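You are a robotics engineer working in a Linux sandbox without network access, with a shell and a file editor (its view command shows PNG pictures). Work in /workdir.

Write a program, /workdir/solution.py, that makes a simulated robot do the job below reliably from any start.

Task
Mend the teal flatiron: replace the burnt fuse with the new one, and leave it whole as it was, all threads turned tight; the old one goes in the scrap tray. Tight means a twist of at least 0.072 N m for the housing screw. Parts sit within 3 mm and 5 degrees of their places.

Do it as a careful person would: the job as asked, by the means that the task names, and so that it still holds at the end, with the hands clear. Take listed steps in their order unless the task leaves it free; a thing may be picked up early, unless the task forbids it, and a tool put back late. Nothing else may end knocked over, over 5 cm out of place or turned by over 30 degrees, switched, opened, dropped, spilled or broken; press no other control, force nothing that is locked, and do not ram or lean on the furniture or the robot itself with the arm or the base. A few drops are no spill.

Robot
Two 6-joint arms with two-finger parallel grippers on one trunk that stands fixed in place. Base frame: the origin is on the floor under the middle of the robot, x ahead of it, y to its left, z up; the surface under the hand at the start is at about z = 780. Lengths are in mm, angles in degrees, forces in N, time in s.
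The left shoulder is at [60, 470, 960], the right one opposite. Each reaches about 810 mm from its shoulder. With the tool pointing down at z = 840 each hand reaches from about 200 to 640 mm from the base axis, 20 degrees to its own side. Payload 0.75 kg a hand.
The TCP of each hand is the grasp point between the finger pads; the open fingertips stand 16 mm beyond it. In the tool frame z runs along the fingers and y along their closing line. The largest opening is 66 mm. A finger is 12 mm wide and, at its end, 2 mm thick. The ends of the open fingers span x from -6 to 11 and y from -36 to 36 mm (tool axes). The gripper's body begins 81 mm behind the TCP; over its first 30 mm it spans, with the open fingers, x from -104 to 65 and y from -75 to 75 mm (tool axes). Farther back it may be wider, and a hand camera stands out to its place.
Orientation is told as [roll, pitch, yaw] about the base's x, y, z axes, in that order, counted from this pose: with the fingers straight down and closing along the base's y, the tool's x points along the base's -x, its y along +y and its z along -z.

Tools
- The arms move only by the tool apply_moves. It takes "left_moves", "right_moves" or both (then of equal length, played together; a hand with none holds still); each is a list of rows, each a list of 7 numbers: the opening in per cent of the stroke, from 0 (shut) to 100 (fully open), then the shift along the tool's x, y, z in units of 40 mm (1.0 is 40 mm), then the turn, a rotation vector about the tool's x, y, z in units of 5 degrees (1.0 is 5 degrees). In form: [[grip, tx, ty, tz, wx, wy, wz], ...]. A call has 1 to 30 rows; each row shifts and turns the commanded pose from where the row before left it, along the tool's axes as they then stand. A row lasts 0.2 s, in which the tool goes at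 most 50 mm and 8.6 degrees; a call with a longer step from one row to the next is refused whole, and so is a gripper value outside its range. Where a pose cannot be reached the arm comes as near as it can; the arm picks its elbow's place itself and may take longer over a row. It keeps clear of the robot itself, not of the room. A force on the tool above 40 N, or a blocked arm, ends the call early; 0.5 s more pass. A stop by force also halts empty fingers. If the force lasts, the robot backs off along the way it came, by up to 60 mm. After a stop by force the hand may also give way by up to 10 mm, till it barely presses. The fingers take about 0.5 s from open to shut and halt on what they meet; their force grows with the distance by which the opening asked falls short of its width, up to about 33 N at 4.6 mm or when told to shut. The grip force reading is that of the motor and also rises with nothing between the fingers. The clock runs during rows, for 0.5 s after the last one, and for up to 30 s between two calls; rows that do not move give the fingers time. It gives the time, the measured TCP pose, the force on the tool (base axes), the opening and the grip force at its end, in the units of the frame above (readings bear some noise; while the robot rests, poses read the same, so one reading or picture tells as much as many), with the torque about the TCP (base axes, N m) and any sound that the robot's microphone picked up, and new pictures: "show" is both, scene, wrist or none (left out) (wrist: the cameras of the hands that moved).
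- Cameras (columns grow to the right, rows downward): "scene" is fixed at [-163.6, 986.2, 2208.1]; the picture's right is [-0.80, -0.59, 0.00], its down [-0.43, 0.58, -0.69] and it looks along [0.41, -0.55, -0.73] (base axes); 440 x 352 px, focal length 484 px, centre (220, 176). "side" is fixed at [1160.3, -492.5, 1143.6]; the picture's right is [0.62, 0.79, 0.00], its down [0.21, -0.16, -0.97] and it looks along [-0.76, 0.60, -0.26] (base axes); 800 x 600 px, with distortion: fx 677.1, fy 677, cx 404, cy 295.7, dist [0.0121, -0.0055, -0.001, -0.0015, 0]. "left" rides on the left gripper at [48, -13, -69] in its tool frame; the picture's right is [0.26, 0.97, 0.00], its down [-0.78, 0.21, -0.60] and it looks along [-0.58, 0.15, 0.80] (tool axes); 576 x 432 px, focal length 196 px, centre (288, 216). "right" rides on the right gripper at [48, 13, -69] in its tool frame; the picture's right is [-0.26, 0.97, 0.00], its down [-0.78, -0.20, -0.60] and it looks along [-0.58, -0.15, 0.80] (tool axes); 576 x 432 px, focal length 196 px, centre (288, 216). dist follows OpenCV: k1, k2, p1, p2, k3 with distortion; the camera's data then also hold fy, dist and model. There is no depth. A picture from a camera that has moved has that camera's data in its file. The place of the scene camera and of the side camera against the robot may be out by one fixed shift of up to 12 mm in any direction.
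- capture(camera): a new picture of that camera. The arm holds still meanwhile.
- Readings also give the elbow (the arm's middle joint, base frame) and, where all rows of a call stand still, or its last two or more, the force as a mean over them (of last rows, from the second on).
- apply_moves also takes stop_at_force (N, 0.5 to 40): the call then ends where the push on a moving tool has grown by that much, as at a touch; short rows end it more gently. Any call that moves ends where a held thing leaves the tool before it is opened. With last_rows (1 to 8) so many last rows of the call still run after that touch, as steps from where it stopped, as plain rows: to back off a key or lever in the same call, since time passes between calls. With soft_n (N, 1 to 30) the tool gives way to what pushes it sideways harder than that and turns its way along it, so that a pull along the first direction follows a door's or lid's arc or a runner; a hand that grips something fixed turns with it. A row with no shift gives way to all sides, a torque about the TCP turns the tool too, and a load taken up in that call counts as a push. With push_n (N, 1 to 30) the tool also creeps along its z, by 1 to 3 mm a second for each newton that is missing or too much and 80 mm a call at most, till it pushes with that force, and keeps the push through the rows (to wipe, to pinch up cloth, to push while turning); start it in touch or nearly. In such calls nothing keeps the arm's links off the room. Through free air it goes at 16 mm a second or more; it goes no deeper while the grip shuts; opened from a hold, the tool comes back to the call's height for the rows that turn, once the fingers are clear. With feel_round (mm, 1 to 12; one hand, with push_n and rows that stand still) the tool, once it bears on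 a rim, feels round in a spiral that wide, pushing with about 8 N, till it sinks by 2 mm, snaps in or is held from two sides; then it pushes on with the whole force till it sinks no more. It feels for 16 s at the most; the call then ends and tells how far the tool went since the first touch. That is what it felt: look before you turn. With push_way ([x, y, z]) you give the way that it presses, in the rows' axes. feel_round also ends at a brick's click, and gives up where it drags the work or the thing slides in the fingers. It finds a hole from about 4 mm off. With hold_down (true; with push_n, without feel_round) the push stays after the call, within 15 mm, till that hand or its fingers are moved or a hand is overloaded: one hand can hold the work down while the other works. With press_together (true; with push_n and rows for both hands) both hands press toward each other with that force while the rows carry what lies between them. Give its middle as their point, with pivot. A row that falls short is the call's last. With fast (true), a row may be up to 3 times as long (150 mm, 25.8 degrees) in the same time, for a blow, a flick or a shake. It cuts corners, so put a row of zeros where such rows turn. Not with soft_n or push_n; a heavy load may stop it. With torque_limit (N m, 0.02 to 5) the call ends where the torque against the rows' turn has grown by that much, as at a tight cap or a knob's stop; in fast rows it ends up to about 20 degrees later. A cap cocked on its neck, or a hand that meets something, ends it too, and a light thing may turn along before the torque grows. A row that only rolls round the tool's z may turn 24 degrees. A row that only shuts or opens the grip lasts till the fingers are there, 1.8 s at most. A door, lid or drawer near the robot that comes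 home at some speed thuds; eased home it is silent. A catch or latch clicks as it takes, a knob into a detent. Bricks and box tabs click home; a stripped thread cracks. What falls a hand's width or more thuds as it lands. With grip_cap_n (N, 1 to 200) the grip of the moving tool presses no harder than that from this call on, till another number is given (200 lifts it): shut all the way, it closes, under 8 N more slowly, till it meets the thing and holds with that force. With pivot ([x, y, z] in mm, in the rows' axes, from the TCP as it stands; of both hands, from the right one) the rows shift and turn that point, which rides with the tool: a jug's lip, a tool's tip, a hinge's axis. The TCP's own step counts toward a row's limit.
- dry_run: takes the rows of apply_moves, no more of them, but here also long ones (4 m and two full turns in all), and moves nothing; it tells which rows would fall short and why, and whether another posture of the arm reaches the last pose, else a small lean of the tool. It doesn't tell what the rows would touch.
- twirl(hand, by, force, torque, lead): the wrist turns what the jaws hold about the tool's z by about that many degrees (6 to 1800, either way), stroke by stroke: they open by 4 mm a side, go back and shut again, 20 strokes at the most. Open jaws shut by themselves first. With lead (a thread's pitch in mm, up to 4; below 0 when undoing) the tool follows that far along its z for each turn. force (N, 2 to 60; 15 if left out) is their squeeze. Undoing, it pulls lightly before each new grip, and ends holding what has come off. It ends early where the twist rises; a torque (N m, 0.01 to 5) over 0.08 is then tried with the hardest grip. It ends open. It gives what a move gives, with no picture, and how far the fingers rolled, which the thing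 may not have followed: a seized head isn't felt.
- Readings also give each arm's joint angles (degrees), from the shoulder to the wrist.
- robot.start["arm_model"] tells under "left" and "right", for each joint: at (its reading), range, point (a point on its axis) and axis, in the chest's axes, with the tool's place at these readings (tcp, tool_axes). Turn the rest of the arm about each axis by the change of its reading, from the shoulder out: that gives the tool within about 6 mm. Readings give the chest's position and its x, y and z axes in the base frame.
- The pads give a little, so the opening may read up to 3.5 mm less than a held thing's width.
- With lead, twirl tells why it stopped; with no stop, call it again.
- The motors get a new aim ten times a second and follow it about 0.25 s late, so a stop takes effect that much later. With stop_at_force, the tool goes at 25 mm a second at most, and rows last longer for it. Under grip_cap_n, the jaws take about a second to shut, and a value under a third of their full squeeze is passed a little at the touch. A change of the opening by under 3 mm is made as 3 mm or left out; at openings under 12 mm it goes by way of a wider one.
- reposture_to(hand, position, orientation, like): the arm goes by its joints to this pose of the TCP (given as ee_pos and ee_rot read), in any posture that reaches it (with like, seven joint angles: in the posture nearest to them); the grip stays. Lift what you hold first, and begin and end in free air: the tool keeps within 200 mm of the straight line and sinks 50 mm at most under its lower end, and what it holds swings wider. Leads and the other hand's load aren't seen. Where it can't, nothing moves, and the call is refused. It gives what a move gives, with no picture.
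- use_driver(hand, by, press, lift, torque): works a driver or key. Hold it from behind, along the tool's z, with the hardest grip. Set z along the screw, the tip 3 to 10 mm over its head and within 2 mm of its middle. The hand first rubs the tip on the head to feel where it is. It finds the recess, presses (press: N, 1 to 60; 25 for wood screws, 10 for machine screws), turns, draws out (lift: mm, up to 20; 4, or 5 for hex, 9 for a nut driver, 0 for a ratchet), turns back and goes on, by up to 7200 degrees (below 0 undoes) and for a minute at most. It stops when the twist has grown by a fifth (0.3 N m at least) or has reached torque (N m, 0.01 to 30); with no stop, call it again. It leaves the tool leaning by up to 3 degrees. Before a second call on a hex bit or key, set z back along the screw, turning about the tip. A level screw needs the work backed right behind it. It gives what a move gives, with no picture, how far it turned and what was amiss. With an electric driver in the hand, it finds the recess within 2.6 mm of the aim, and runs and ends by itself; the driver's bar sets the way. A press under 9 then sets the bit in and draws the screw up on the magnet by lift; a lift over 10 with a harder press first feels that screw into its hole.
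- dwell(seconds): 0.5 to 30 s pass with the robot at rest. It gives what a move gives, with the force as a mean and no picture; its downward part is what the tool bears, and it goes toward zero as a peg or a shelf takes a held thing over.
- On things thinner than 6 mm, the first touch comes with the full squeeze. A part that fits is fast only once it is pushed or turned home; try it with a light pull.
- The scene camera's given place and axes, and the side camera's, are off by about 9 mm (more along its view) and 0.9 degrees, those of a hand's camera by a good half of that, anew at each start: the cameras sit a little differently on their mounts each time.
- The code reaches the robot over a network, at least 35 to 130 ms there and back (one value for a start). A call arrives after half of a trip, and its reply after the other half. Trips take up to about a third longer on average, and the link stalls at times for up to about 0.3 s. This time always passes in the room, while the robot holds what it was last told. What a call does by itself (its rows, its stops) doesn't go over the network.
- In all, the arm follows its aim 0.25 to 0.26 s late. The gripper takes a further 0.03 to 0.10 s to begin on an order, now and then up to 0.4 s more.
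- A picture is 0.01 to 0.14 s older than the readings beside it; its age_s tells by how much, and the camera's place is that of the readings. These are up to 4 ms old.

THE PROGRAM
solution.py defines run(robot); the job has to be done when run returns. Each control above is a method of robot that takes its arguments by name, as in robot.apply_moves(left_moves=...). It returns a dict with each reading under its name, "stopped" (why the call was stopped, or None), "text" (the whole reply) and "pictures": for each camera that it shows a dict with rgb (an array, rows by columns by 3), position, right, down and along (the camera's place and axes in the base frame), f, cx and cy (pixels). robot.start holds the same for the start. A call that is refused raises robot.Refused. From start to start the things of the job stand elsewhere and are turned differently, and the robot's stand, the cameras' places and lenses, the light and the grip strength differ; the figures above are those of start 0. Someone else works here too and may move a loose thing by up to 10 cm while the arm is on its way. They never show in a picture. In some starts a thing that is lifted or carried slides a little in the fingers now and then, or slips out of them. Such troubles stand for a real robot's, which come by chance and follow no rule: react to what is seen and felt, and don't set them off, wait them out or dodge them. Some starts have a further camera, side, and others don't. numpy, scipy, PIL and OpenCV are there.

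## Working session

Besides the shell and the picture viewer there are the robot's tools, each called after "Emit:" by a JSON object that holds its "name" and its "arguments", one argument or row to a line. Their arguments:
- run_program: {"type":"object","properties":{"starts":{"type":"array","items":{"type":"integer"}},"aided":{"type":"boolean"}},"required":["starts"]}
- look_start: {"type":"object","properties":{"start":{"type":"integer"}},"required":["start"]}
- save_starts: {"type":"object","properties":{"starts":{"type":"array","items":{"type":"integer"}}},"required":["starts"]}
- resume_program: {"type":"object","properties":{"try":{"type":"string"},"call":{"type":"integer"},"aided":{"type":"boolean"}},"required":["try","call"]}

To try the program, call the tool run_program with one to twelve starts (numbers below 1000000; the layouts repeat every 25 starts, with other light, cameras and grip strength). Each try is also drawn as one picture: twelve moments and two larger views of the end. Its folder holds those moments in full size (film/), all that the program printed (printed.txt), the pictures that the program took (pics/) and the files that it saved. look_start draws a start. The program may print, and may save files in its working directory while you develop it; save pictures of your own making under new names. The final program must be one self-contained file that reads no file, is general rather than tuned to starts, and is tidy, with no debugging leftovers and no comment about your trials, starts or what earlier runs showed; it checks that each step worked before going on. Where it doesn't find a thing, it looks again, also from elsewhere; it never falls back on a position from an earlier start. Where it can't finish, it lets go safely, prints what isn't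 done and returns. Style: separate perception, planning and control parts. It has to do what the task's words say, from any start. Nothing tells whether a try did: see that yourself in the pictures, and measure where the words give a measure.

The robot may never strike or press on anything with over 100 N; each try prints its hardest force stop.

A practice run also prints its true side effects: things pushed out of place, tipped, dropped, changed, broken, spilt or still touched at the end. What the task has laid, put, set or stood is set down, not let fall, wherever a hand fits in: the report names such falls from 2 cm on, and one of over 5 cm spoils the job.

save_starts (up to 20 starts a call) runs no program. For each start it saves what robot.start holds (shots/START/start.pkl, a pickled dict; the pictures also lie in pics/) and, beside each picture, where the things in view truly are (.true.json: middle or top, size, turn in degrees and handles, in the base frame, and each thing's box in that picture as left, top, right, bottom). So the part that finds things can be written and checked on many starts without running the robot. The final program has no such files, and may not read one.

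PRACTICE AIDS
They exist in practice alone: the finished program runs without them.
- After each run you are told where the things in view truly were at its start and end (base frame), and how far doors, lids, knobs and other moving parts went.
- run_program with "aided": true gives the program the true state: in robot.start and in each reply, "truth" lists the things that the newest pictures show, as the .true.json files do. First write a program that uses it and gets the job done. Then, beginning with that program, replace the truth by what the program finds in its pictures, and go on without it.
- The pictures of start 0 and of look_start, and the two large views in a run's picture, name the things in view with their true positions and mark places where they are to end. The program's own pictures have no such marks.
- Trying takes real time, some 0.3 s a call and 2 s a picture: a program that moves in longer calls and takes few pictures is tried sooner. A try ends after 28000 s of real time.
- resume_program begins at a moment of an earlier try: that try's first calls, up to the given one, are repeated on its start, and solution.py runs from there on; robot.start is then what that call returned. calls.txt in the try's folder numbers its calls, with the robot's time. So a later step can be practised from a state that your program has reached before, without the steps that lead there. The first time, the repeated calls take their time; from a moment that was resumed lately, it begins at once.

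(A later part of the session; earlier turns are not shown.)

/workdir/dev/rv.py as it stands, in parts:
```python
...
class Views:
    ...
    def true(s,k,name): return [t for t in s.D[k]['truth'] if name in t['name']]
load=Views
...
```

```bash
cd /workdir && for s in 100 104 110 112; do echo "=== $s"; awk '/== put the housing on/{f=1} f' runs/057_start$s/log.txt | grep -e '==' -e VIEW -e ' head ' -e 'insert' -e '<sink' -e '\*\*' | awk '/turn the nose/{n=1} {if(n) n++; if (n<14) print}' | sed 's/housing \[[^|]*|//; s/soleplate.*//' | cut -c1-190; done
```

```text
=== 100
1600.6  973 == put the housing on wall 2703
1607.5  976      VIEW 125 left 
1610.2  979     VIEW 126 left 
1613.5  982     <sink [-1.17,False] [440.9 363.  882.8] e[-0.   0.2 -1.2  0.3  1.  -0.1] F[-2.6  1.6  0.1] tz -0.001 gap 44.9 
1627.4  991  VIEW 127 left  screw [457, 115, 902] y15.0 t2| needle [457, 88, 891] y-93.0 t2
1627.4  991 >insert housing [458.3  13.4 913.2] y89.2 t20.8
1642.4 1005  <sink [0.32,True] [458.3  13.5 913.6] e[0.  0.1 0.3 0.4 0.3 0.1] F[-4.8  4.   7.9] tz -0.091 gap 29.4 
1649.5 1011  VIEW 128 left screw [458, 114, 855] y30.0 t0| needle [458, 87, 843] y-92.0 t0
1649.5 1011 == turn the nose screw tight wall 2749
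1658.5 1015   VIEW 129 left 
1662.7 1019  VIEW 130 left 
1662.7 1019  head [-0.4  0.2] in tool [-0.9 -0.9 21.8]
1671.4 1027   <sink [-0.45,True] [459.1 120.1 866.7] e[ 0.3  0.  -0.4  0.8  0.7 -0.1] F[-3.7  2.6  3.5] tz 0.019 gap 15.5 
1679.6 1030  VIEW 131 left screw [458, 115, 855] y-82.0 t0| needle [458, 88, 843] y-94.0 t0| 
1679.6 1030  head [0.8 0.2] in tool [-2.7  0.6  8.8]
1683.9 1034   <sink [-0.95,True] [457.1 122.1 866.5] e[-0.4  0.6 -1.   0.3  0.2  0.2] F[-0.8  0.4  3.7] tz -0.003 gap 13.9 
1692.9 1037  VIEW 132 left screw [456, 117, 855] y-172.0 t0| needle [456, 90, 843] y-94.0 t0| 
1692.9 1037  head [ 0.8 -0.1] in tool [-2.3  1.4  9.1]
1700.3 1044   <sink [-0.98,True] [455.6 123.5 866.7] e[-0.1  0.2 -1.   0.2 -0.1  0. ] F[-1.8  1.8  4.9] tz -0.016 gap 13.9 
1709.3 1047  VIEW 133 left screw [456, 118, 854] y67.0 t0| needle [457, 91, 843] y-95.0 t0| 
2024.1 1237 == turn the nose screw tight wall 3317
2027.3 1240   VIEW 152 left 
2030.7 1244  VIEW 153 left 
2030.7 1244  head [ 0.2 -0.7] in tool [-1.9  0.5 27.4]
2038.3 1251   <sink [-0.09,True] [456.4 125.4 866.6] e[ 1.2 -1.  -0.1  0.3  0.5 -0. ] F[-0.3  1.1  8.5] tz -0.021 gap 15.5 
2047.0 1255  VIEW 154 left screw [455, 120, 850] y34.0 t0| needle [455, 93, 843] y-13.0 t1| 
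2047.0 1255  head [0.5 0.5] in tool [-4.9  2.5 13.5]
2051.2 1259   <sink [-0.11,True] [455.4 127.3 866.7] e[ 1.   0.6 -0.1 -0.1 -0.3 -0.3] F[-1.6  2.6  3.7] tz 0.005 gap 14.2 
2059.5 1262  VIEW 155 left screw [455, 121, 850] y20.0 t0| needle [455, 93, 843] y-24.0 t0| 
2059.5 1262  head [ 0.5 -0.1] in tool [-4.9 -0.4 13.7]
2064.8 1267   <sink [0.41,True] [456.5 127.3 866.5] e[ 1.6  0.8  0.4  0.2  0.2 -0. ] F[-2.9  3.4  4.1] tz -0.023 gap 13.5 
2070.9 1273   <sink [0.54,True] [454.5 126.6 866.6] e[-0.3  0.1  0.5  0.1  0.   0.2] F[-1.6  0.7  4.9] tz -0.000 gap 13.5 
2164.3 1331 == turn the nose screw tight wall 3515
2167.5 1334   VIEW 162 left 
2171.7 1338  VIEW 163 left 
2171.7 1338  head [ 1.4 -1.3] in tool [ 0.6 -0.5 28.1]
2182.3 1348   <sink [0.97,True] [456.2 123.4 866.8] e[ 0.3 -0.5  1.   0.7  0.4  0. ] F[-1.1  1.4  6.4] tz -0.009 gap 16.2 
2190.8 1351  VIEW 164 left screw [456, 119, 850] y23.0 t0| needle [456, 91, 843] y99.0 t0| 
2190.8 1351  head [1.1 0.2] in tool [-4.3 -0.1 12.5]
2196.1 1356   <sink [-0.82,True] [456.6 124.7 866.8] e[ 0.7  0.2 -0.8 -0.3  0.1  0.1] F[-2.2  2.6  5.2] tz 0.029 gap 13.5 
2204.3 1359  VIEW 165 left screw [455, 121, 850] y26.0 t0| needle [455, 93, 844] y-58.0 t2| 
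2204.3 1359  head [1.7 0.2] in tool [-5.9  6.4 12.7]
2208.5 1363   <sink [-1.35,True] [455.5 127.2 866.5] e[ 0.4  0.7 -1.4  0.2  0.2  0. ] F[0.  1.7 4.9] tz 0.043 gap 14.2 
2217.5 1367  VIEW 166 left screw [454, 119, 850] y35.0 t0| needle [455, 92, 843] y-63.0 t1| 
2284.3 1409 == turn the nose screw tight wall 3677
2287.6 1412   VIEW 171 left 
2291.4 1416  VIEW 172 left 
2291.4 1416  head [ 1.1 -1. ] in tool [ 1.2 -0.5 24.6]
2299.0 1423   <sink [0.87,True] [456.  126.7 866.7] e[ 0.8 -0.4  0.9 -0.   0.4  0.1] F[-0.1  0.2  4.3] tz 0.014 gap 15.5 
2307.3 1426  VIEW 173 left screw [455, 121, 850] y28.0 t0| needle [455, 94, 843] y-170.0 t0| 
2307.3 1426  head [ 0.8 -0.1] in tool [-4.9  0.3 13.2]
2311.6 1430   <sink [-0.58,True] [455.4 128.  866.4] e[ 0.7  0.7 -0.6  0.2 -0.1  0.2] F[0.8 1.  7.8] tz 0.003 gap 13.5 
2320.0 1433  VIEW 174 left screw [455, 121, 850] y12.0 t0| needle [455, 94, 843] y-173.0 t0| 
2320.0 1433  head [ 0.8 -0.1] in tool [-0.9  0.1 14.3]
2325.4 1438   <sink [-0.28,True] [455.4 126.9 866.5] e[ 0.8 -0.  -0.3  0.2  0.3 -0.1] F[-3.8  4.4  4.8] tz -0.008 gap 13.9 
2334.4 1442  VIEW 175 left screw [455, 119, 850] y11.0 t0| needle [455, 92, 843] y130.0 t0| 
=== 104
1822.7 1206 == put the housing on wall 3113
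1829.9 1209      VIEW 149 left 
1832.4 1212     VIEW 150 left 
1837.5 1217     <sink [0.09,False] [392.1 360.2 883.1] e[-0.1 -0.1  0.1  0.2  0.4  0.1] F[ 0.6 -0.1  1.2] tz -0.009 gap 45.1 
1847.0 1222  VIEW 151 left  screw [400, 124, 906] y28.0 t2| needle [401, 98, 896] y-168.0 t2
1847.0 1222 >insert housing [404.2  16.  911.5] y90.1 t8.4
1862.2 1237  <sink [0.50,True] [404.7  16.4 912. ] e[ 0.5  0.3  0.5  0.4  0.2 -0.1] F[ 2.9 -1.5 13.7] tz 0.011 gap 29.7 
1868.5 1243  VIEW 152 left screw [405, 121, 855] y40.0 t0| needle [405, 94, 843] y-168.0 t0
1868.5 1243 == turn the nose screw tight wall 3157
1876.0 1246   VIEW 153 left 
1879.9 1250  VIEW 154 left 
1879.9 1250  head [0.2 0.8] in tool [-2.9  0.3 22.6]
1890.1 1260   <sink [-0.34,True] [405.4 123.5 866.7] e[ 0.6 -0.5 -0.3  0.7  0.6 -0.2] F[-2.9  1.9  3.7] tz -0.011 gap 15.4 
1898.2 1263  VIEW 155 left screw [405, 121, 855] y-80.0 t0| needle [405, 94, 843] y-169.0 t0| 
1898.2 1263  head [ 0.8 -0.4] in tool [-1.3  0.9  9.5]
1907.3 1272   <sink [-0.35,True] [405.3 123.5 866.7] e[ 0.4 -1.  -0.4 -0.4  0.   0.2] F[ 0.4 -2.3  7. ] tz -0.050 gap 13.7 
1915.5 1275  VIEW 156 left screw [405, 121, 855] y179.0 t0| needle [405, 94, 843] y-171.0 t0| 
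1915.5 1275  head [1.1 0.2] in tool [-0.1  1.6 10.3]
1919.5 1279   <sink [-0.40,True] [404.7 124.5 866.5] e[ 0.  -0.1 -0.4  0.2 -0.1  0.1] F[-1.8  0.8  5.2] tz -0.052 gap 14.0 
1934.7 1283  VIEW 157 left screw [405, 121, 854] y-43.0 t0| needle [405, 94, 843] y-172.0 t0| 
2330.1 1546 == turn the nose screw tight wall 3831
2333.0 1549   VIEW 181 left 
2336.3 1553  VIEW 182 left 
2336.3 1553  head [ 0.2 -1.6] in tool [-1.6  0.6 28.5]
2349.4 1566   <sink [-0.19,True] [405.7 124.2 866.6] e[ 0.7 -0.  -0.2  0.7  0.6 -0.2] F[-1.9  2.6  4.2] tz 0.038 gap 15.4 
2358.7 1569  VIEW 183 left needle [405, 94, 843] y-51.0 t0
2358.7 1569  head [ 0.8 -0.1] in tool [-4.6  0.9 13.5]
2367.6 1578   <sink [-0.47,True] [404.9 124.  866.6] e[ 0.1 -0.4 -0.5  0.2 -0.2  0. ] F[-0.5  0.4  4.7] tz -0.013 gap 12.6 
2375.9 1581  VIEW 184 left needle [405, 94, 843] y-52.0 t0| 
2375.9 1581  head [ 0.8 -0.1] in tool [-2.1  0.6 14.3]
2379.9 1585   <sink [-0.51,True] [404.6 125.1 866.6] e[ 0.2  0.8 -0.5  0.3  0.2  0.2] F[ 0.1 -0.9  4.1] tz 0.000 gap 13.4 
2410.7 1591  VIEW 185 left screw [405, 121, 850] y14.0 t0| 
=== 110
1542.8  985 == put the housing on wall 2640
1549.0  988      VIEW 122 left 
1551.5  991     VIEW 123 left 
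1561.5 1001     <sink [0.51,False] [337.3 359.5 883.2] e[ 0.7  0.4  0.5 -0.1  0.   0.2] F[ 0.3 -0.1  1.5] tz -0.020 gap 45.1 
1576.2 1010  VIEW 124 left  needle [356, 88, 896] y-139.0 t1
1576.2 1010 >insert housing [351.6  10.6 911.4] y90.0 t0.5
1585.4 1019  <sink [4.73,True] [352.1  10.6 916.2] e[0.5 0.  4.7 0.4 0.3 0.1] F[-0.2  1.7  3.1] tz 0.052 gap 29.6 
1588.2 1021  VIEW 125 left  needle [355, 89, 886] y-137.0 t0| 
1588.2 1021 >insert housing [351.6  10.1 911.3] y90.0 t1.5
1601.2 1034  <sink [0.98,True] [351.1  11.1 912.3] e[-0.5  1.   1.   0.6  0.4  0.3] F[-3.3  3.6  8.8] tz -0.003 gap 29.6 
1607.5 1040  VIEW 126 left needle [354, 89, 843] y-136.0 t0| 
1607.5 1040 == turn the nose screw tight wall 2693
1615.1 1043   VIEW 127 left screw [352, 117, 856] y127.0 t37
1618.5 1047  VIEW 128 left 
1618.5 1047  head [-4.9  2.9] in tool [-3.6  4.2 21.9]
1626.6 1055   <sink [-0.31,True] [344.7 121.2 867.2] e[ 0.6 -0.5 -0.3  0.1 -0.1 -0.4] F[-0.8  1.   3.8] tz 0.033 gap 15.5 
1633.9 1058  VIEW 129 left screw [313, 144, 796] y-77.0 t76| needle [354, 90, 843] y-135.0 t0
1633.9 1058  head None in tool None
1641.8 1066   <sink [-0.09,True] [346.4 120.4 867.2] e[ 0.4  0.1 -0.1  0.1  0.2  0.2] F[-0.7 -0.2  5.1] tz -0.037 gap 14.1 
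1649.0 1069  VIEW 130 left 
1649.0 1069  head None in tool None
1654.8 1075   <sink [-0.43,True] [347.4 120.8 867.2] e[-0.2 -0.2 -0.4  0.4  0.3 -0.1] F[-1.3  1.5  4.1] tz -0.008 gap 13.7 
1662.2 1078  VIEW 131 left 
1725.5 1121 == turn the nose screw tight wall 2858
1728.5 1124   VIEW 136 left needle [353, 90, 843] y-131.0 t0| 
1732.2 1128  VIEW 137 left 
1732.2 1128  head None in tool None
1743.2 1139   <sink [-0.17,True] [346.5 120.  867.1] e[ 0.6 -0.  -0.2  0.4  0.4  0.3] F[-1.1  3.9  4.8] tz -0.012 gap 15.9 
1751.8 1142  VIEW 138 left needle [353, 89, 843] y-131.0 t0
1751.8 1142  head None in tool None
1759.6 1150   <sink [0.22,True] [347.  119.7 867.4] e[ 0.3  0.3  0.2 -0.1 -0.1  0.1] F[-2.2  2.2  4. ] tz 0.013 gap 14.1 
1766.8 1153  VIEW 139 left 
1766.8 1153  head [-1.9 -1. ] in tool [2.2 6.2 9.7]
1771.7 1158   <sink [-0.23,True] [343.4 117.7 867.2] e[-0.1 -0.5 -0.2  0.   0.1  0.1] F[0.2 0.2 5.1] tz -0.016 gap 14.1 
1778.6 1161  VIEW 140 left 
1842.2 1206 == turn the nose screw tight wall 3026
1845.3 1209   VIEW 145 left 
1849.2 1213  VIEW 146 left 
1849.2 1213  head None in tool None
1862.2 1226   <sink [-0.07,True] [345.8 120.5 867.2] e[-0.1  0.1 -0.1  1.   0.7  0. ] F[-4.   4.4  3.9] tz 0.004 gap 16.3 
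1870.9 1229  VIEW 147 left 
1870.9 1229  head [-1.6 -1.3] in tool [ 4.4  4.7 11. ]
1875.9 1234   <sink [-0.22,True] [343.5 117.8 867.1] e[-0.3 -0.5 -0.2 -0.1 -0.   0.2] F[-1.9  2.   3.7] tz 0.013 gap 14.1 
1883.2 1237  VIEW 148 left 
1883.2 1237  head [-1.6 -0.7] in tool [ 2.7  3.3 10.2]
1890.2 1244   <sink [-0.45,True] [344.7 118.  867.2] e[ 0.8 -0.7 -0.4 -0.2 -0.3 -0. ] F[-2.8  2.5  4.8] tz -0.008 gap 14.1 
1898.0 1247  VIEW 149 left 
1963.1 1294 == turn the nose screw tight wall 3199
1966.4 1297   VIEW 154 left 
1970.1 1301  VIEW 155 left 
1970.1 1301  head None in tool None
1979.2 1310   <sink [-0.22,True] [346.6 120.1 867.1] e[ 0.8 -0.5 -0.2  0.3  0.3  0.5] F[-0.5 -0.7  4.4] tz -0.026 gap 15.9 
1986.7 1313  VIEW 156 left 
1986.7 1313  head [-1.6 -0.7] in tool [ 4.5  3.4 10.9]
1992.5 1319   <sink [-0.10,True] [344.3 119.  867.2] e[ 0.3 -0.4 -0.1 -0.1 -0.3 -0.1] F[-3.   3.5  4.6] tz 0.026 gap 14.1 
2000.1 1322  VIEW 157 left 
2000.1 1322  head [-2.2 -1. ] in tool [ 2.5  4.8 10. ]
2009.0 1331   <sink [-0.52,True] [344.2 118.5 867.1] e[ 0.6 -0.7 -0.5  0.2  0.5 -0.2] F[-1.4  1.7  7.3] tz -0.007 gap 13.7 
2017.2 1334  VIEW 158 left 
2073.0 1371 == turn the nose screw tight wall 3384
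2076.0 1374   VIEW 163 left 
2079.8 1378  VIEW 164 left 
2079.8 1378  head None in tool None
2091.7 1390   <sink [-0.26,True] [346.9 122.5 867.2] e[-0.2 -0.1 -0.3 -0.1 -0.  -0.1] F[0.2 1.2 9.1] tz -0.037 gap 16.3 
2099.1 1393  VIEW 165 left needle [354, 92, 843] y-129.0 t0
2099.1 1393  head [-1.6 -0.7] in tool [ 2.6  2.9 10.4]
2106.9 1401   <sink [-0.49,True] [345.6 120.8 867. ] e[ 0.5 -1.  -0.5  0.4  0.5  0.2] F[-3.2  3.5  6.4] tz -0.023 gap 14.4 
2115.1 1404  VIEW 166 left needle [353, 92, 843] y-129.0 t0| 
2115.1 1404  head None in tool None
2122.0 1411   <sink [-0.22,True] [347.2 121.4 867.3] e[-0.1 -0.6 -0.2 -0.1 -0.4 -0. ] F[-2.1  1.2  5. ] tz 0.017 gap 14.1 
2129.7 1414  VIEW 167 left needle [354, 92, 843] y-129.0 t0| burnt fuse [424, -255, 804] y22.0 t0
=== 112
1553.1  940 == put the housing on wall 2595
1561.6  943      VIEW 127 left 
1564.2  946     VIEW 128 left 
1567.6  949     <sink [0.55,False] [538.9 462.4 882.5] e[ 1.2 -0.2  0.6  0.1 -0.2 -0.1] F[ 1.6 -0.7  1.3] tz 0.010 gap 45.0 
1581.5  956  VIEW 129 left  screw [407, 211, 907] y-160.0 t0| needle [406, 185, 898] y-123.0 t0
1581.5  956 >insert housing [411.7 111.5 910.1] y90.2 t0.8
1598.7  972  <sink [4.59,True] [412.3 111.  914.7] e[ 0.6 -0.5  4.6  0.4  0.2  0. ] F[-2.2  3.7  5.2] tz 0.047 gap 29.5 
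1601.6  974  VIEW 130 left  screw [403, 217, 899] y-158.0 t3| needle [394, 182, 916] y-129.0 t37| 
1601.6  974 >insert housing [411.9 111.4 910.1] y90.0 t1.4
1612.3  984  <sink [7.51,True] [412.4 110.1 917.6] e[ 0.5 -1.3  7.5 -0.4 -0.4 -0.2] F[-3.3  2.8  5.8] tz 0.012 gap 29.5 
1614.9  986  VIEW 131 left  screw [403, 213, 893] y-158.0 t1| needle [394, 180, 912] y-127.0 t36
1614.9  986 >insert housing [411.3 111.1 910.3] y90.0 t1.2
1631.2 1001  <sink [7.29,True] [411.5 112.  917.5] e[0.1 0.9 7.3 0.2 0.  0. ] F[-0.1  2.6 11.4] tz 0.067 gap 29.5 
1633.8 1003  VIEW 132 left  screw [402, 212, 893] y-160.0 t1| needle [393, 179, 912] y-128.0 t35
1633.8 1003 >insert housing [412.  110.4 910.1] y90.0 t0.7
1645.7 1014  <sink [7.48,True] [412.5 111.8 917.6] e[ 0.6  1.4  7.5  0.6  0.5 -0. ] F[-2.9  2.9  7.7] tz -0.012 gap 29.5 
1648.3 1016  VIEW 133 left  screw [403, 212, 893] y-160.0 t0| needle [394, 179, 912] y-127.0 t35
1648.3 1016 >insert housing [412.6 112.5 910.1] y90.0 t0.2
1661.3 1028  <sink [5.53,True] [413.  113.2 915.6] e[ 0.4  0.7  5.5 -0.1 -0.2 -0.1] F[0.1 2.6 8.8] tz 0.081 gap 29.5 
1663.9 1030  VIEW 134 left  screw [404, 214, 893] y-162.0 t1| needle [393, 180, 913] y-128.0 t35| 
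1663.9 1030 >insert housing [410.4 111.1 909.9] y90.2 t0.5
1680.0 1045  <sink [2.41,True] [411.  111.4 912.4] e[ 0.5  0.3  2.4  0.3 -0.3 -0.1] F[ 0.   3.8 12.1] tz -0.040 gap 29.5 
1686.6 1051  VIEW 135 left screw [405, 216, 857] y-165.0 t36| needle [393, 178, 873] y-128.0 t36| 
1686.6 1051 == turn the nose screw tight wall 2730
1694.5 1054   VIEW 136 left 
1698.7 1058  VIEW 137 left 
1698.7 1058  head [-0.4  5.9] in tool [-7.7 -0.3 21.7]
1709.3 1068   <sink [-0.09,True] [410.4 225.  866.4] e[ 0.2  0.1 -0.1  0.2  0.4 -0.1] F[-0.6 -0.3  4. ] tz 0.030 gap 15.6 
1717.3 1071  VIEW 138 left screw [404, 218, 856] y108.0 t46| needle [392, 182, 871] y-131.0 t32| 
1717.3 1071  head [5.  4.7] in tool [ 1.1 -0.2 11.7]
1717.3 1071   <sink [0.90,True] [412.4 225.2 866.3] e[ 0.5 -0.9  0.9  0.1  0.6 -0.8] F[-0.3 -0.   3.5] tz -0.016 gap 12.9 
1725.4 1074  VIEW 139 left screw [404, 218, 856] y-16.0 t43| needle [402, 190, 854] y-133.0 t10
1725.4 1074  head [0.2 0.5] in tool [-0.9 -0.5 11.4]
1730.7 1079   <sink [1.03,True] [412.6 227.1 866.4] e[ 0.4  0.5  1.   0.1 -0.2 -0.3] F[-2.6  3.3  8. ] tz 0.012 gap 13.3 
1738.5 1082  VIEW 140 left screw [406, 218, 855] y-119.0 t33| needle [404, 189, 843] y-133.0 t0| 
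2280.4 1445 == turn the nose screw tight wall 3728
2283.7 1448   VIEW 164 left screw [406, 221, 850] y123.0 t0
2287.3 1452  VIEW 165 left 
2287.3 1452  head [ 0.2 -1.3] in tool [-1.   0.2 27.9]
2301.1 1465   <sink [-0.20,True] [410.1 225.8 866.3] e[-1.3  0.1 -0.2  0.8  1.1 -0.2] F[-4.8  2.7  6.2] tz 0.022 gap 15.9 
2310.2 1469  VIEW 166 left screw [407, 217, 850] y132.0 t0| needle [407, 190, 843] y-174.0 t0| 
2310.2 1469  head [ 1.1 -0.4] in tool [-3.4 -1.2 14.9]
2317.6 1476   <sink [0.87,True] [412.6 221.4 866.5] e[ 0.  -0.6  0.9 -0.4 -0.   0.1] F[-1.4 -2.3  4.9] tz -0.043 gap 13.8 
2324.7 1479  VIEW 167 left screw [405, 220, 850] y121.0 t1| needle [405, 192, 843] y145.0 t1| 
2324.7 1479  head [ 1.4 -0.1] in tool [-4.7  3.5 13.5]
2346.5 1496   <sink [-0.56,True] [410.5 223.9 866.3] e[-0.3  0.  -0.6  0.3  0.1 -0.1] F[-2.4  1.5  4.9] tz -0.013 gap 13.7 
2354.7 1499  VIEW 168 left screw [406, 221, 850] y123.0 t0| needle [406, 194, 843] y111.0 t0| 
2557.3 1644 == turn the nose screw tight wall 4093
2560.6 1647   VIEW 175 left screw [406, 221, 850] y123.0 t0| 
2563.9 1651  VIEW 176 left 
2563.9 1651  head [ 0.5 -1. ] in tool [-0.4  0.2 28.4]
2578.7 1665   <sink [0.10,True] [412.5 226.1 866.5] e[ 0.9 -0.4  0.1 -0.1 -0.4 -0.3] F[-0.1  0.2  4.4] tz 0.015 gap 15.3 
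2586.6 1668  VIEW 177 left screw [406, 221, 850] y118.0 t1| 
2586.6 1668  head [1.1 0.2] in tool [-1.1 -0.8 15.2]
2605.8 1683   <sink [-0.06,True] [412.6 225.7 866.4] e[ 1.2 -0.9 -0.1 -0.1 -0.2 -0.1] F[-1.6  0.5  3.1] tz -0.019 gap 13.5 
2613.6 1686  VIEW 178 left screw [406, 221, 850] y119.0 t0| needle [406, 194, 843] y-128.0 t0
2613.6 1686  head [1.1 0.2] in tool [-2.2  1.2 14.7]
2638.4 1707   <sink [-0.05,True] [411.1 226.  866.2] e[-0.2 -0.5 -0.1 -0.2  0.1  0.1] F[-1.6  0.6  5.5] tz -0.014 gap 13.5 
2646.2 1710  VIEW 179 left screw [406, 221, 850] y123.0 t0| needle [406, 194, 843] y129.0 t0
2834.9 1848 == turn the nose screw tight wall 4456
2837.9 1851   VIEW 186 left screw [406, 221, 850] y122.0 t0
2841.4 1855  VIEW 187 left 
2841.4 1855  head [ 0.5 -1.3] in tool [-0.7 -0.4 29. ]
2853.3 1866   <sink [0.15,True] [412.5 226.3 866.3] e[ 0.9  0.2  0.1  0.  -0.1 -0.1] F[1.6 0.2 5.3] tz 0.066 gap 14.8 
2860.5 1869  VIEW 188 left screw [405, 221, 850] y121.0 t0| 
2860.5 1869  head [1.1 0.2] in tool [-3.4 -0.4 14.3]
2884.1 1889   <sink [0.08,True] [411.8 226.2 866.3] e[ 0.8 -0.   0.1 -0.1 -0.2  0.1] F[2.3 0.2 6.2] tz 0.024 gap 13.3 
2892.3 1892  VIEW 189 left screw [406, 221, 850] y118.0 t0| 
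2892.3 1892  head [1.1 0.2] in tool [-1.1 -0.6 15. ]
2911.1 1907   <sink [-0.15,True] [411.2 225.1 866.1] e[ 0.1 -1.2 -0.2 -0.3  0.1 -0.4] F[-0.7 -1.2  3.8] tz 0.008 gap 13.7 
2919.2 1910  VIEW 190 left screw [406, 222, 850] y118.0 t0| needle [406, 194, 843] y-174.0 t0| 
```

```bash
cd /workdir && n=$(grep -n '== take the housing off' runs/057_start105/log.txt | head -1 | cut -d: -f1); sed -n "$((n-26)),$((n+14))p" runs/057_start105/log.txt | sed 's/needle.*//' | cut -c1-190; grep -h 'stance' runs/057_start105/log.txt | head -3 | cut -c1-150; grep -h TEXT runs/057_start*/log.txt | sed 's/^.*TEXT//; s/[0-9.]\+/#/g' | sort | uniq -c | sort -rn | head -20 | cut -c1-260
```

```text
 991.2  564  head [ 1.4 -0.7] in tool [ 1.5 -0.5 11.9]
 992.6  565   <sink [-0.38,True] [355.7  16.7 866.2] e[ 0.7  0.6 -0.4  0.1 -0.5  0.1] F[ 2.9 -1.7 13.6] tz 0.057 gap 13.4 
 992.6  565  <ready [355.7  16.7 866.2] e[ 0.7  0.6 -0.4  0.1 -0.5  0.1] F[ 2.9 -1.7 13.6] tz 0.057 gap 13.4 
 999.0  566  <strokes [3,-45.00,13.50] [355.3  15.7 866.1]  F[-1.6  7.7  8.6] tz 0.061 gap 7.9 
1006.4  567  <strokes [3,-45.00,13.50] [355.5  15.8 865.9]  F[ 5.5 -4.6 14.9] tz 0.168 gap 7.7 
1013.6  568  <strokes [3,-45.00,13.50] [355.8  15.1 866. ]  F[ 4.2 -1.9 11.7] tz 0.119 gap 7.7 
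1021.2  569  <strokes [3,-45.00,13.50] [355.7  15.7 866.1]  F[ 2.4  0.8 11.1] tz 0.125 gap 7.7 
1023.4  570  <grip [13.50,1] [356.6  16.1 866.8]  F[-0.1  0.7  1. ] tz -0.033 gap 13.7 
1023.4  571  VIEW 78 left new fuse [464, -15, 800] y-53.0 t0| screw [359, 22, 855] y170.0 t0| screw [358, 211, 855] y-165.0 t0| 
1023.4  571  sight iron q0.69 n102 d [-0.8  0.   0.3 -0.   0.  -0.2] sd [0.2 0.3 0.3 0.2 0.2 0.2]
1023.4  571  head [ 1.7 -0.7] in tool [ 1.8 -0.5 11. ]
1024.6  572   <sink [-0.60,True] [355.9  15.8 866. ] e[ 0.4  0.4 -0.6 -0.2 -0.5  0.6] F[ 3.2 -4.2 16.1] tz 0.058 gap 13.2 
1024.6  572  <ready [355.9  15.8 866. ] e[ 0.4  0.4 -0.6 -0.2 -0.5  0.6] F[ 3.2 -4.2 16.1] tz 0.058 gap 13.2 
1030.8  573  <strokes [3,-45.00,13.50] [356.4  14.5 866. ]  F[0.9 2.4 8.9] tz 0.134 gap 7.7 
1038.0  574  <strokes [3,-45.00,13.50] [356.3  14.6 865.9]  F[ 0.5  4.8 10.3] tz 0.122 gap 7.7 
1045.7  575  <strokes [3,-45.00,13.50] [356.7  14.5 866. ]  F[ 5.8 -5.6 15.5] tz 0.140 gap 7.7 
1053.2  576  <strokes [3,-45.00,13.50] [356.5  15.1 865.9]  F[ 4.8 -4.5 16.3] tz 0.136 gap 7.7 
1055.0  577  <grip [13.50,1] [357.3  15.6 866.7]  F[-0.2  0.8  1. ] tz 0.002 gap 13.7 
1055.0  578  VIEW 79 left screw [359, 21, 855] y169.0 t0| screw [359, 210, 855] y-163.0 t0| 
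1055.0  578  sight iron q0.70 n102 d [-1.2  0.2  0.4  0.1  0.2  0.1] sd [0.2 0.3 0.3 0.1 0.2 0.2]
1055.0  578  head [ 1.4 -0.7] in tool [ 2.1 -0.8 10.9]
1062.8  585  <settle [355.3  16.2 867.3] e[-0.6  1.3 -4.9  0.6  0.5  0.1] F[-4.3  5.1 -0.8] tz -0.010 gap 13.7 
1064.2  586  <grip [0,3] [355.6  16.4 867.3]  F[ 0.5 -1.3  1.4] tz 0.048 gap 7.9 
1065.8  587  <grip [13.50] [355.4  16.3 867.3]  F[-0.6  0.6 -0. ] tz -0.009 gap 13.9 
1065.8  587 <stands_out (5.5,) True turned 7.23 
1067.1  588 <back_off [349.3  25.5 888.6]  F[ 5.1 -9.6  0.8] tz 0.009 gap 13.9 
1067.1  588 == take the housing off wall 2098
1067.1  588 <parking move(grip(left lean 0 w 29.5 hd -0) -> [368.7 451.2 758.3] y29.9 t0.0) (cpu 5.8)
1067.1  588  ** Mishap no clear way for the left hand
1067.1  588 == take the housing off wall 2105
1067.1  588 <parking move(grip(left lean 0 w 29.5 hd -0) -> [368.7 451.2 758.3] y29.9 t0.0) (cpu 6.0)
1067.1  588  ** Mishap no clear way for the left hand
1067.1  588 == take the housing off wall 2112
1067.1  588 <parking move(grip(left lean 0 w 29.5 hd -0) -> [368.7 451.2 758.3] y29.9 t0.0) (cpu 6.5)
1067.1  588  ** Mishap no clear way for the left hand
1067.1  588 == take the housing off wall 2119
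1067.1  588 <parking move(grip(left lean 0 w 29.5 hd -0) -> [368.7 451.2 758.3] y29.9 t0.0) (cpu 6.0)
1067.1  588  ** Mishap no clear way for the left hand
1067.1  588 == take the housing off wall 2126
1067.1  588 <parking move(grip(left lean 0 w 29.5 hd -0) -> [368.7 451.2 758.3] y29.9 t0.0) (cpu 6.3)
1067.1  588  ** Mishap no clear way for the left hand
 312.4  170  <stance stance(left nose lean 16 to 0 sw 22.5) 
 322.9  177 >turn_screw stance(left nose lean 16 to 0 sw 22.5) 0.25
 350.2  195 >turn_screw stance(left nose lean 16 to 0 sw 22.5) 6.95
     60  right joints allow a turn about the tool's z of: [#, -#]
     60  left joints allow a turn about the tool's z of: [#, -#]
     21  stopped in row # (left hand): the held thing left the tool; the commanded pose is now the measured one
      9  stopped in row # (left hand): the torque grew by the amount asked; the commanded pose is now the measured one
      6  stopped in row # (right hand): the held thing left the tool; the commanded pose is now the measured one
      5  stops so far: #, the hardest at # N
      5  stops so far: #
      5  stopped in row # (right hand): the torque grew by the amount asked; the commanded pose is now the measured one
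      2  stopped in row # (left hand): the arm was blocked; the commanded pose is now the measured one
      1  stopped in row # (right hand): the force on the tool passed its limit at # N (the readings are from after the stop); the commanded pose is now the measured one
```

```bash
cd /workdir && cat dev/chart.py; ls shots | wc -l; python3 - <<'E'
import json,glob,numpy as np
for s in range(25):
    T={}
    for f in glob.glob('/workdir/shots/%d/pics/*.true.json'%s)+glob.glob('/workdir/shots/%d/*.true.json'%s):
        d=json.load(open(f)); d=d if isinstance(d,list) else d.get('things',d)
        for t in d:
            if 'centre' in t or 'top' in t: T[t['name']]=t
    ref=T.get('black skirt') or T.get('teal housing')
    if s==0: print([(k,v.get('size')) for k,v in T.items()])
    if ref is None: print(s,list(T)); continue
    r=np.array(ref['centre'][:2]); out=[]
    for k,t in T.items():
        if any(w in k for w in ('driver','jig','tray','new fuse','leaflet','sheet','lamp')) and 'centre' in t:
            d=np.array(t['centre'][:2])-r; out.append('%s(%.0f,%.0f)y%s'%(k.split()[-1],d[1],-d[0],t.get('yaw')))
    print(s,r,' '.join(sorted(out)))
E
```

```text
"""board map of a run up to a view: chart(run,k)"""
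exec(open('/workdir/dev/rv.py').read())
def chart(run,upto=None,first=0):
    V=load(run); upto=len(V)-1 if upto is None else upto; M=None
    for k in range(first,upto+1):
        v=V[k]
        if not v.d['values'].any(): continue
        if M is None: M=BoardMap(v.bench.board)
        M.board=v.bench.board; M.update(v,v.bench.others())
    return V,v,M
def drawchart(v,M,label='',extra=()):
    s=5; im=np.where(M.bare[...,None],np.uint8([200,190,160]),np.uint8([70,70,70])); im=np.kron(im,np.ones((s,s,1),np.uint8)); im=np.ascontiguousarray(im.transpose(1,0,2))
    B=inverse(M.board.pose); o=M.cells[0,0]
    def poly(P,c):
        P=apply(B,P)[:,:2]; P=P[ConvexHull(P).vertices]; cv2.polylines(im,[((P-o[:2])/M.CELL*s+s/2).astype(np.int32)],True,c,1,cv2.LINE_AA)
    for t in v.bench.others()+list(extra): poly(apply(t.pose,t.corners),(255,0,0))
    seen={}
    for d in V_.D:
        for t in d['truth']:
            if t['name'] in('cross screwdriver',): seen[t['name']]=t
    for t in seen.values(): poly(apply(frame(t['centre'],turn([0,0,t['yaw']])),box((-102,102),17,(0,1))),(0,0,255))
    im=im[::-1].copy(); cv2.putText(im,label,(3,12),0,.5,(255,255,0),1); return im
if __name__=='__main__':
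    ims=[]
    for a in sys.argv[1:]:
        run,_,k=a.partition(':'); V_,v,M=chart(run,int(k) if k else None); ims.append(drawchart(v,M,a))
    sheet(ims,2)
25
[('black skirt', [249.0, 122.0, 35.0]), ('teal housing', [247.0, 119.0, 105.0]), ('new fuse', [12.0, 36.0, 13.0]), ('housing screw', [9.0, 9.0, 15.0]), ('red steam needle', [22.0, 22.0, 66.0]), ('white heel rest', [47.0, 90.0, 85.0]), ('scrap', [94.0, 74.0]), ('cross screwdriver', [204.0, 34.0, 31.0]), ('grey soleplate', [253.0, 106.0, 58.0]), ('scrap tray', [100.0, 80.0, 22.0]), ('iron job board', [780.0, 320.0, 20.0])]
0 [455.  33.] fuse(-175,-74)y84.0 screwdriver(-283,55)y-90.0 tray(-323,-60)y-90.0
1 [405. -17.] fuse(-64,-107)y144.0 screwdriver(-283,55)y-90.0 tray(-323,-60)y-90.0
2 [355. -17.] fuse(-17,-98)y80.0 leaflet(267,-340)y-90.0 screwdriver(-283,55)y-90.0 tray(-302,-24)y92.0
3 [455.  84.] fuse(-7,-96)y99.0 screwdriver(-284,55)y-90.0 tray(-274,-44)y82.0
4 [405.  33.] fuse(-50,-111)y-167.0 screwdriver(-283,55)y-90.0 tray(-293,-55)y165.0
5 [355. 133.] fuse(-146,-106)y-53.0 screwdriver(-283,55)y-90.0 tray(-323,-60)y-90.0
6 [455.  33.] fuse(-174,-2)y125.0 screwdriver(-283,55)y-90.0 tray(-323,-60)y-90.0
7 [455.  33.] fuse(-192,-33)y14.0 screwdriver(-283,55)y-90.0 tray(-307,-38)y-108.0
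8 [505. 133.] fuse(-123,88)y-168.0 screwdriver(-283,55)y-90.0 tray(-289,-48)y-23.0
9 [455.  83.] fuse(-151,-119)y128.0 screwdriver(-283,55)y-90.0 tray(-290,-57)y60.0
10 [355.  33.] fuse(-111,-105)y127.0 leaflet(267,-340)y-90.0 screwdriver(-283,55)y-90.0 tray(-288,-70)y-158.0
11 [355. 133.] fuse(-45,-106)y21.0 screwdriver(-283,55)y-90.0 tray(-323,-60)y-90.0
12 [405. 133.] fuse(-60,94)y140.0 screwdriver(-283,55)y-90.0 tray(-323,-60)y-90.0
13 [405. -17.] fuse(-116,-114)y48.0 screwdriver(-283,55)y-90.0 tray(-283,-63)y97.0
14 [405.  33.] fuse(-144,-130)y-30.0 screwdriver(-283,55)y-90.0 tray(-288,-75)y90.0
15 [455.  33.] fuse(-201,-59)y178.0 screwdriver(-283,55)y-90.0 tray(-302,-40)y76.0
16 [405.  83.] fuse(-222,-50)y103.0 screwdriver(-283,55)y-90.0 tray(-323,-60)y-90.0
17 [455. 133.] fuse(-177,14)y-170.0 screwdriver(-283,55)y-90.0 tray(-294,-83)y-31.0
18 [405. 133.] fuse(-48,91)y-45.0 screwdriver(-283,55)y-90.0 tray(-290,-60)y139.0
19 [505. 133.] fuse(-246,-29)y113.0 screwdriver(-283,55)y-90.0 tray(-323,-60)y-90.0
20 [405. 133.] fuse(-232,-52)y89.0 screwdriver(-283,55)y-90.0 tray(-323,-60)y-90.0
21 [405.  33.] fuse(-131,-95)y-29.0 screwdriver(-283,55)y-90.0 tray(-278,-89)y-167.0
22 [505. 183.] fuse(-75,92)y-14.0 screwdriver(-283,55)y-90.0 tray(-323,-60)y-90.0
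23 [355.  84.] fuse(-98,-100)y147.0 leaflet(266,-340)y-90.0 screwdriver(-284,55)y-90.0 tray(-288,-76)y31.0
24 [455.  83.] fuse(-180,-29)y165.0 screwdriver(-283,55)y-90.0 tray(-308,-40)y149.0
```

```bash
cd /workdir && cat dev/mock.py; cat dev/ed.py dev/lib.py; cat dev/plans.py
```

```text
"""kinematic mock: python3 dev/mock.py START [until] -> mock/START/log.txt"""
import sys,os,pickle,json,glob
os.environ['OMP_NUM_THREADS']='1'; os.environ['OPENBLAS_NUM_THREADS']='1'
N=int(sys.argv[1]); os.makedirs('/workdir/mock/%d'%N,exist_ok=True); os.chdir('/workdir/mock/%d'%N)
for _f in sorted(glob.glob('/workdir/src/*.py'))+['/workdir/dev/trace.py']+os.environ.get('EXTRA','').split(): exec(compile(open(_f).read(),_f,'exec'))
cv2.setNumThreads(1)
rng=np.random.default_rng(N)
EVENTS=[a for a in sys.argv[2:] if ':' in a]
_UNTIL=next((a for a in sys.argv[2:] if ':' not in a),None)
class MArm: pass
class Mock:
    class Refused(Exception): pass
    def __init__(s):
        st=pickle.load(open('/workdir/shots/%d/start.pkl'%(N%25),'rb')); s.t=0
        T={}
        for c in ('scene','left','right','side'):
            f='/workdir/shots/%d/pics/000_%s.true.json'%(N%25,c)
            if os.path.exists(f):
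                for t in json.load(open(f))['things']: T.setdefault(t['name'],t)
        X,Y,_=T['black skirt']['centre']; s.iron=frame((X,Y,792),turn([0,0,90])); s.home=s.iron.copy()
        s.parts=iron_parts(); s.seated={k:k!='new fuse' for k in s.parts}
        def lay(th,t): return frame((t['centre'][0],t['centre'][1],792),turn([0,0,t['yaw']]))@frame(-np.r_[th.middle[:2],th.foot])
        f=s.parts['new fuse']; f.pose=lay(f,T['new fuse'])
        s.tray=Thing([TRAY],np.eye(4)); s.tray.pose=lay(s.tray,T['scrap tray'])
        s.extra=[Thing([Shape(Solid((40,40,44),box((-100,0),16,(0,31))),Solid(STEEL,box((0,100),3,(5,11))))],np.eye(4)),Thing([Shape(Solid(BROWN,box((-30,30),18,(0,8))))],np.eye(4))]
        s.extra[0].pose=lay(s.extra[0],T.get('cross screwdriver',{'centre':(X-55,Y-280),'yaw':-90})); s.extra[1].pose=lay(s.extra[1],{'centre':(X+130,Y-198),'yaw':90})
        s.table=Thing([Shape(Solid((40,45,65),box((-900,900),(-600,400),(-30,-12))))],s.home)
        s.out={'rear':0.0,'nose':0.0}; s.held=None; s.arms={}; s.sounds=[]; s.needle_in=True; s.worst={}
        for side in('left','right'):
            a=MArm(); a.side=side; a.chain=Chain(st['arm_model'][side],np.array([0,0,960.]))
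            a.q=a.chain.joints_of(st[side+'_joint angles']); a.cmd=a.chain.forward(a.q); p=a.pic=st['pictures'][side]
            cam=frame(p['position'],Rotation.from_matrix(np.array([p['right'],p['down'],p['along']]).T).as_matrix())
            a.cal=Calibration(a.chain,inverse(pose_of_reading(st[side+'_ee_pos'],st[side+'_ee_rot']))@cam); a.cal.values=rng.normal(size=21)*Calibration.SPREAD*.7
            a.gap=a.opening=66.; a.fz=0; a.on=None; a.free=a.q.copy(); s.arms[side]=a
        s.start=dict(st); s.start.update(s.reply())
    def reply(s,stopped=None):
        r={'stopped':stopped,'time_s':round(s.t,1),'text':''.join('heard: %s\n'%x for x in s.sounds)}; s.sounds=[]
        for k,a in s.arms.items():
            p=a.chain.forward(a.q); j=np.zeros(7); j[Chain.USED]=a.q*a.chain.signs
            r.update({k+'_ee_pos':p[:3,3].round(1).tolist(),k+'_ee_rot':Rotation.from_matrix(p[:3,:3]@TOOL_DOWN).as_euler('xyz',degrees=True).round(1).tolist(),k+'_joint angles':j.round(1).tolist(),
                k+'_force':(rng.normal(size=3)*.6+(0,0,a.fz)).round(1).tolist(),k+'_ft_torque':[0,0,0],k+'_finger_gap':round(a.gap,1),k+'_finger_force':0.})
        return r
    def body(s):
        return Thing([SOLEPLATE]+[p.shapes[0] for k,p in s.parts.items() if s.seated[k] and (k!='needle' or s.seated['housing'])],s.iron)
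    def things(s):
        h=s.parts['housing']; top=s.iron if s.seated['housing'] else h.pose
        return [s.body(),s.tray,*s.extra]+[p for k,p in s.parts.items() if not s.seated[k]]+([] if s.seated['housing'] else [Thing([NEEDLE],top)])+[Thing([HEADS[e]],raised(top,np.clip(o/360*.8,0,5))) for e,o in s.out.items()]
    def capture(s,camera):
        a=s.arms[camera]; v=View(a.pic,a.cal,a.q,a.gap); px=v.pixel_grid(1)
        d,c,l,o=cast(v.eye,v.rays(px),s.things()+v.fingers+[Thing([BOARD],s.home),s.table]); c=c*l[:,None]; c[o<0]=170
        im=cv2.GaussianBlur(c.reshape(576,432,3).transpose(1,0,2).astype(np.float32),(0,0),.6)*(1.05,1,.93)+rng.normal(size=(432,576,3))*2
        s.t+=.1; truth=[{'name':'soleplate','centre':apply(s.iron,(0,0,0)).round(1).tolist(),'yaw':round(heading(s.iron),1),'tilt':0}]+[{'name':k,'centre':p.place.round(1).tolist(),'yaw':round(heading(p.pose),1),'tilt':0} for k,p in s.parts.items() if not s.seated[k]]
        return {'pictures':{camera:dict(a.pic,rgb=im.clip(0,255).astype(np.uint8))},'truth':truth}
    def support(s,part,pose):
        """height of the part's origin at which it bears, and the seat if it is that"""
        for seat in part.seats(s.iron):
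            d=np.linalg.norm((apply(pose,part.middle)-apply(seat,part.middle))[:2]); yaw=abs(offset(pose,seat)[5])
            if d<5 and yaw<20 or d<14 and part.size>50 and yaw<20:
                ok=(d<1.2 and yaw<(4 if part.size<50 else 1.2)) or s.inside
                s.inside=ok and pose[2,3]<seat[2,3]+part.mouth-.2
                return (seat[2,3],seat) if ok else (seat[2,3]+part.mouth,None)
        s.inside=False
        return 792-part.foot+(TRAY_FLOOR if np.linalg.norm((apply(pose,part.middle)-s.tray.place)[:2])<45 else 0),None
    def step(s,a):
        if a.chain.stretch(a.cmd)>a.chain.upper+a.chain.fore-.2: log('MOCK unreachable command',a.chain.stretch(a.cmd))
        c=a.chain.solve(a.cmd); c[5]=a.q[5]+wrap(c[5]-a.q[5]); neg=Arm.LEADS[1].copy(); neg[1]+=Arm.SHOULDER_LOAD*np.hypot(*(a.cmd[:2,3]-a.chain.shoulder[:2]))/500
        if (c<a.chain.low).any() or (c>a.chain.high).any(): log('MOCK joint limit',c)
        n=rng.normal(size=6)*Arm.JUMP*.5; before=a.cal.tool(a.q)
        a.free=np.where(c-a.free>Arm.LEADS[0],c-Arm.LEADS[0]+abs(n),np.where(c-a.free<neg,c-neg-abs(n),a.free)); tool=a.cal.tool(a.free); depth=0
        tip=apply(inverse(s.iron)@tool,TIP_CORNERS); mid=tip.mean(0)
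        if s.held and s.held[0] is a:
            _,part,g=s.held; pose=tool@g; z,seat=s.support(part,pose); depth=z-pose[2,3]
        elif s.seated['housing']:
            if any(np.hypot(mid[0]-x,mid[1])<12 for x in SCREWS.values()): depth=DECK-tip[:,2].min()
            if -80<mid[0]<10 and abs(mid[1])<9 and a.gap<10: depth=HANDLE_TOP-tip[:,2].min()
            if np.hypot(mid[0]-NEEDLE_X,mid[1])<6 and a.gap<15: depth=NEEDLE.high[2]+2*(not s.needle_in)-tip[:,2].min()
        a.fz=1.6*max(depth,0); a.q=a.cal.joints(raised(tool,depth)) if depth>0 else a.free.copy(); tool=a.cal.tool(a.q)
        if s.held and s.held[0] is a: part.pose=tool@g
        if a.on in s.out: s.out[a.on]=np.clip(s.out[a.on]-turn_of(before[:3,:3].T@tool[:3,:3])[2]*.8,-13,6.2*360)
        if a.opening>a.gap:
            a.on=None; a.gap=a.opening
            if s.held and s.held[0] is a:
                s.held=None; z,seat=s.support(part,part.pose); log('MOCK release',part.name,'fall %.1f'%(part.pose[2,3]-z),'seated' if seat is not None else '')
                if seat is not None: s.seated[part.name]=True
                else: part.pose=frame(np.r_[part.place[:2],z+part.foot],turn([0,0,heading(part.pose)]))@frame(-np.r_[part.middle[:2],part.foot])
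        elif a.opening<a.gap and a.on is None:
            a.gap=a.opening
            for e,x in SCREWS.items():
                if s.seated['housing'] and np.hypot(mid[0]-x,mid[1])<4 and tip[:,2].min()<DECK+3+s.out[e]/450 and a.opening<7.5: a.on=e; a.gap=7.5
            for k,p in s.parts.items():
                pose=s.iron if s.seated[k] else p.pose
                for h in p.holds:
                    d=apply(inverse(tool)@pose,h.touch)-(PAD_X,0,h.depth); across=abs((inverse(pose)@tool)[1,1])>.7
                    if a.on is None and np.linalg.norm(d)<5 and a.opening<h.width and (across==(h.headings[0]==0) or k=='needle'):
                        log('MOCK grasp',k,d); a.on=k; a.gap=h.width
                        if k=='needle': s.needle_in=False; s.sounds.append('pop'); continue
                        if k=='housing' and min(s.out.values())<6.19*360: log('MOCK screws not free',s.out)
                        s.sounds+=['pop']*(s.seated[k] and k in('heel rest','burnt fuse')); s.inside=s.seated[k]; s.seated[k]=False; p.pose=pose; s.held=a,p,inverse(tool)@pose@frame(rng.normal(size=3)*.3*(not s.inside))
        load=[s.held[1]] if s.held and s.held[0] is a and not s.inside else []
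        obst=[t for t in s.things() if not(s.held and t is s.held[1]) and t.shapes[0] not in HEADS.values()]
        key=tuple((tool[:3,3]//8).tolist())
        if key not in s.worst:
            c=s.worst[key]=clearance(hand_of(tool,a.gap),obst,3); c2=clearance(load,[t for t in obst if t.shapes!=[NEEDLE]],3)
            if c<-2.5 or c2<-2.5 and a.fz==0: log('MOCK overlap hand %.1f load %.1f at'%(c,c2),tool[:3,3])
    def apply_moves(s,left_moves=None,right_moves=None,push_n=None,**k):
        a=s.arms['left' if left_moves else 'right']; rows=np.array(left_moves or right_moves); assert 1<=len(rows)<=30
        for r in rows:
            assert 0<=r[0]<=100.0001 and np.linalg.norm(r[1:4])*40<=50 and np.linalg.norm(r[4:])*5<=(24 if not r[1:6].any() else 8.6),r
            a.opening=r[0]*.66; a.cmd=a.cmd@frame(r[1:4]*40,turn(r[4:]*5)); s.step(a); s.t+=.2
        if push_n and a.fz>0:
            if s.held and s.inside and s.held[1].snap and push_n>=s.held[1].snap: s.sounds.append('snap')
            if not s.held and not s.needle_in: s.needle_in=True; s.sounds.append('snap')
        s.t+=.6
        return s.reply()
    def reposture_to(s,hand,position,orientation,like):
        a=s.arms[hand]; a.cmd=pose_of_reading(position,orientation); s.step(a); s.t+=.8; return s.reply()
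M=Mock(); _SAVE_PICS=True
run(M)
log('MOCK end',M.seated,M.out,'needle',M.needle_in,'old fuse from tray',M.parts['burnt fuse'].place-M.tray.place)
def edit(p,*pairs):
    s=open(p).read()
    for a,b in pairs:
        assert s.count(a)==1,(p,a[:60],s.count(a)); s=s.replace(a,b)
    open(p,'w').write(s)
def between(p,a,b,new):
    s=open(p).read(); assert s.count(a)==1,(a,s.count(a)); i=s.index(a); j=s.index(b,i+1); open(p,'w').write(s[:i]+new+s[j:])
import sys,pickle,glob,json,os,time
for _f in sorted(glob.glob('/workdir/src/*.py')): exec(compile(open(_f).read(),_f,'exec'))
np.set_printoptions(precision=1,suppress=True,linewidth=180)
"""planner only: python3 dev/plans.py starts... -> v/plans.png"""
import sys,os
os.environ['OMP_NUM_THREADS']='1'; os.environ['OPENBLAS_NUM_THREADS']='1'
starts=[int(a) for a in sys.argv[1:]]; src=open('/workdir/dev/mock.py').read().split('M=Mock()')[0]; ims=[]
for n in starts:
    sys.argv=['',str(n)]; exec(src); M=Mock(); J=_J[0]=Job(_Counted(M)); B=J.bench; Pn=J.planner; t0=time.time()
    J.iron.pose=B.board.pose=M.iron.copy(); J.tray.pose=M.tray.pose; heel,housing,tank,skirt,old,new,needle=J.parts.values(); new.pose=M.parts['new fuse'].pose
    B.loose=[J.tray,new]; B.map.bare[:]=True; B.map.bare[[0,-1]]=B.map.bare[:,[0,-1]]=True
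    for t in [J.iron,*B.loose,*M.extra]: B.map.bare&=~B.map.covered(t,6)
    out=[]; seq=[heel,housing,tank,skirt]; G=lambda g:'%s%d%s'%(g.arm.side[0].upper(),g.lean,'s' if g.hold.width<12 else '')
    V=lambda arm,T,o:'' if Pn.vantage(arm,J.iron,T,o) is not None else '!VANT'
    def H(part,g):
        if not part.anchors or part in B.loose: return V(g.arm,(part if part in B.loose else J.iron).pose@g.pose,g.hold.opening)
        if not g.helper: return '(NOHOLD)'
        p=g.helper[0],J.iron.pose@g.helper[1]
        o='(x%.0f l%.0f%s)'%(apply(inverse(J.iron.pose)@p[1],(0,0,TIP_Z))[0],np.degrees(np.arccos(-p[1][2,2])),V(p[0],p[1],20))
        B.hands=[Thing([OTHER_HAND],p[1])]; o+=V(g.arm,J.iron.pose@g.pose,g.hold.opening); B.hands=[]; return o
    def off(part): part.pose=J.iron.pose; J.iron.shapes=[s for s in J.iron.shapes if s not in part.shapes]; B.loose.append(part)
    for k,part in enumerate(seq):
        if k==1:
            g=[next(Pn.steadied_first(needle,Pn.first_grips(needle)))]; out.append('needle '+(G(g[0])+H(needle,g[0]) if g else 'NONE'))
            J.iron.shapes=[LOOSE_NEEDLE if s is NEEDLE else s for s in J.iron.shapes if s not in HEADS.values()]; housing.shapes=[HOUSING,LOOSE_NEEDLE]
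            for e in SCREWS: s=Pn.stance(e); out.append(e+' '+(s and '%s l%d t%d s%.0f%s'%(s.arm.side[0].upper(),s.lean,s.toward,s.swing,V(s.arm,stance_pose(s,J.iron.pose,0,0),22)) or 'NONE'))
        m=Pn.parking(seq[k:],[old,new])
        if not m: out.append(part.name+' NONE'); break
        out.append(part.name[:4]+' '+G(m.grip)+H(part,m.grip)); off(part); part.pose=m.pose
    else:
        floor=J.tray.pose[2,3]+TRAY_FLOOR
        for part,goals,way in((old,[B.laid(old,J.tray.place,heading(J.tray.pose)+y,floor) for y in range(0,360,30)],Pn.LIFT),(new,new.seats(J.iron.pose),Pn.way_out(new))):
            o=part.name[:3]
            for _ in range(3):
                m,direct=Pn.carry(part,goals,way)
                if not m: o+=' NONE'; break
                o+=' '+G(m.grip)+H(part,m.grip)
                if part not in B.loose: off(part)
                if not(direct and part is new): part.pose=m.pose
                if direct: break
            out.append(o)
    print(n,M.iron[:2,3].astype(int),' | '.join(out),'%.0fs'%(time.time()-t0),flush=True)
    im=np.full((150,300,3),255,np.uint8)
    for t in [B.board,*B.others(),*M.extra]:
        c=apply(inverse(M.iron)@t.pose,t.corners)[:,:2]; h=cv2.convexHull(np.int32(np.c_[150-c[:,0]/3,100+c[:,1]/3])); col=t.solids[0].colour[::-1]; cv2.fillPoly(im,[h],col)
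    cv2.putText(im,'%d %s'%(n,M.iron[:2,3].astype(int)),(5,14),0,.45,(0,0,0)); ims.append(im)
ims+=[ims[0]*0]*(-len(ims)%4); cv2.imwrite('/workdir/v/plans%d.png'%starts[0],np.vstack([np.hstack(ims[i:i+4]) for i in range(0,len(ims),4)]))
```

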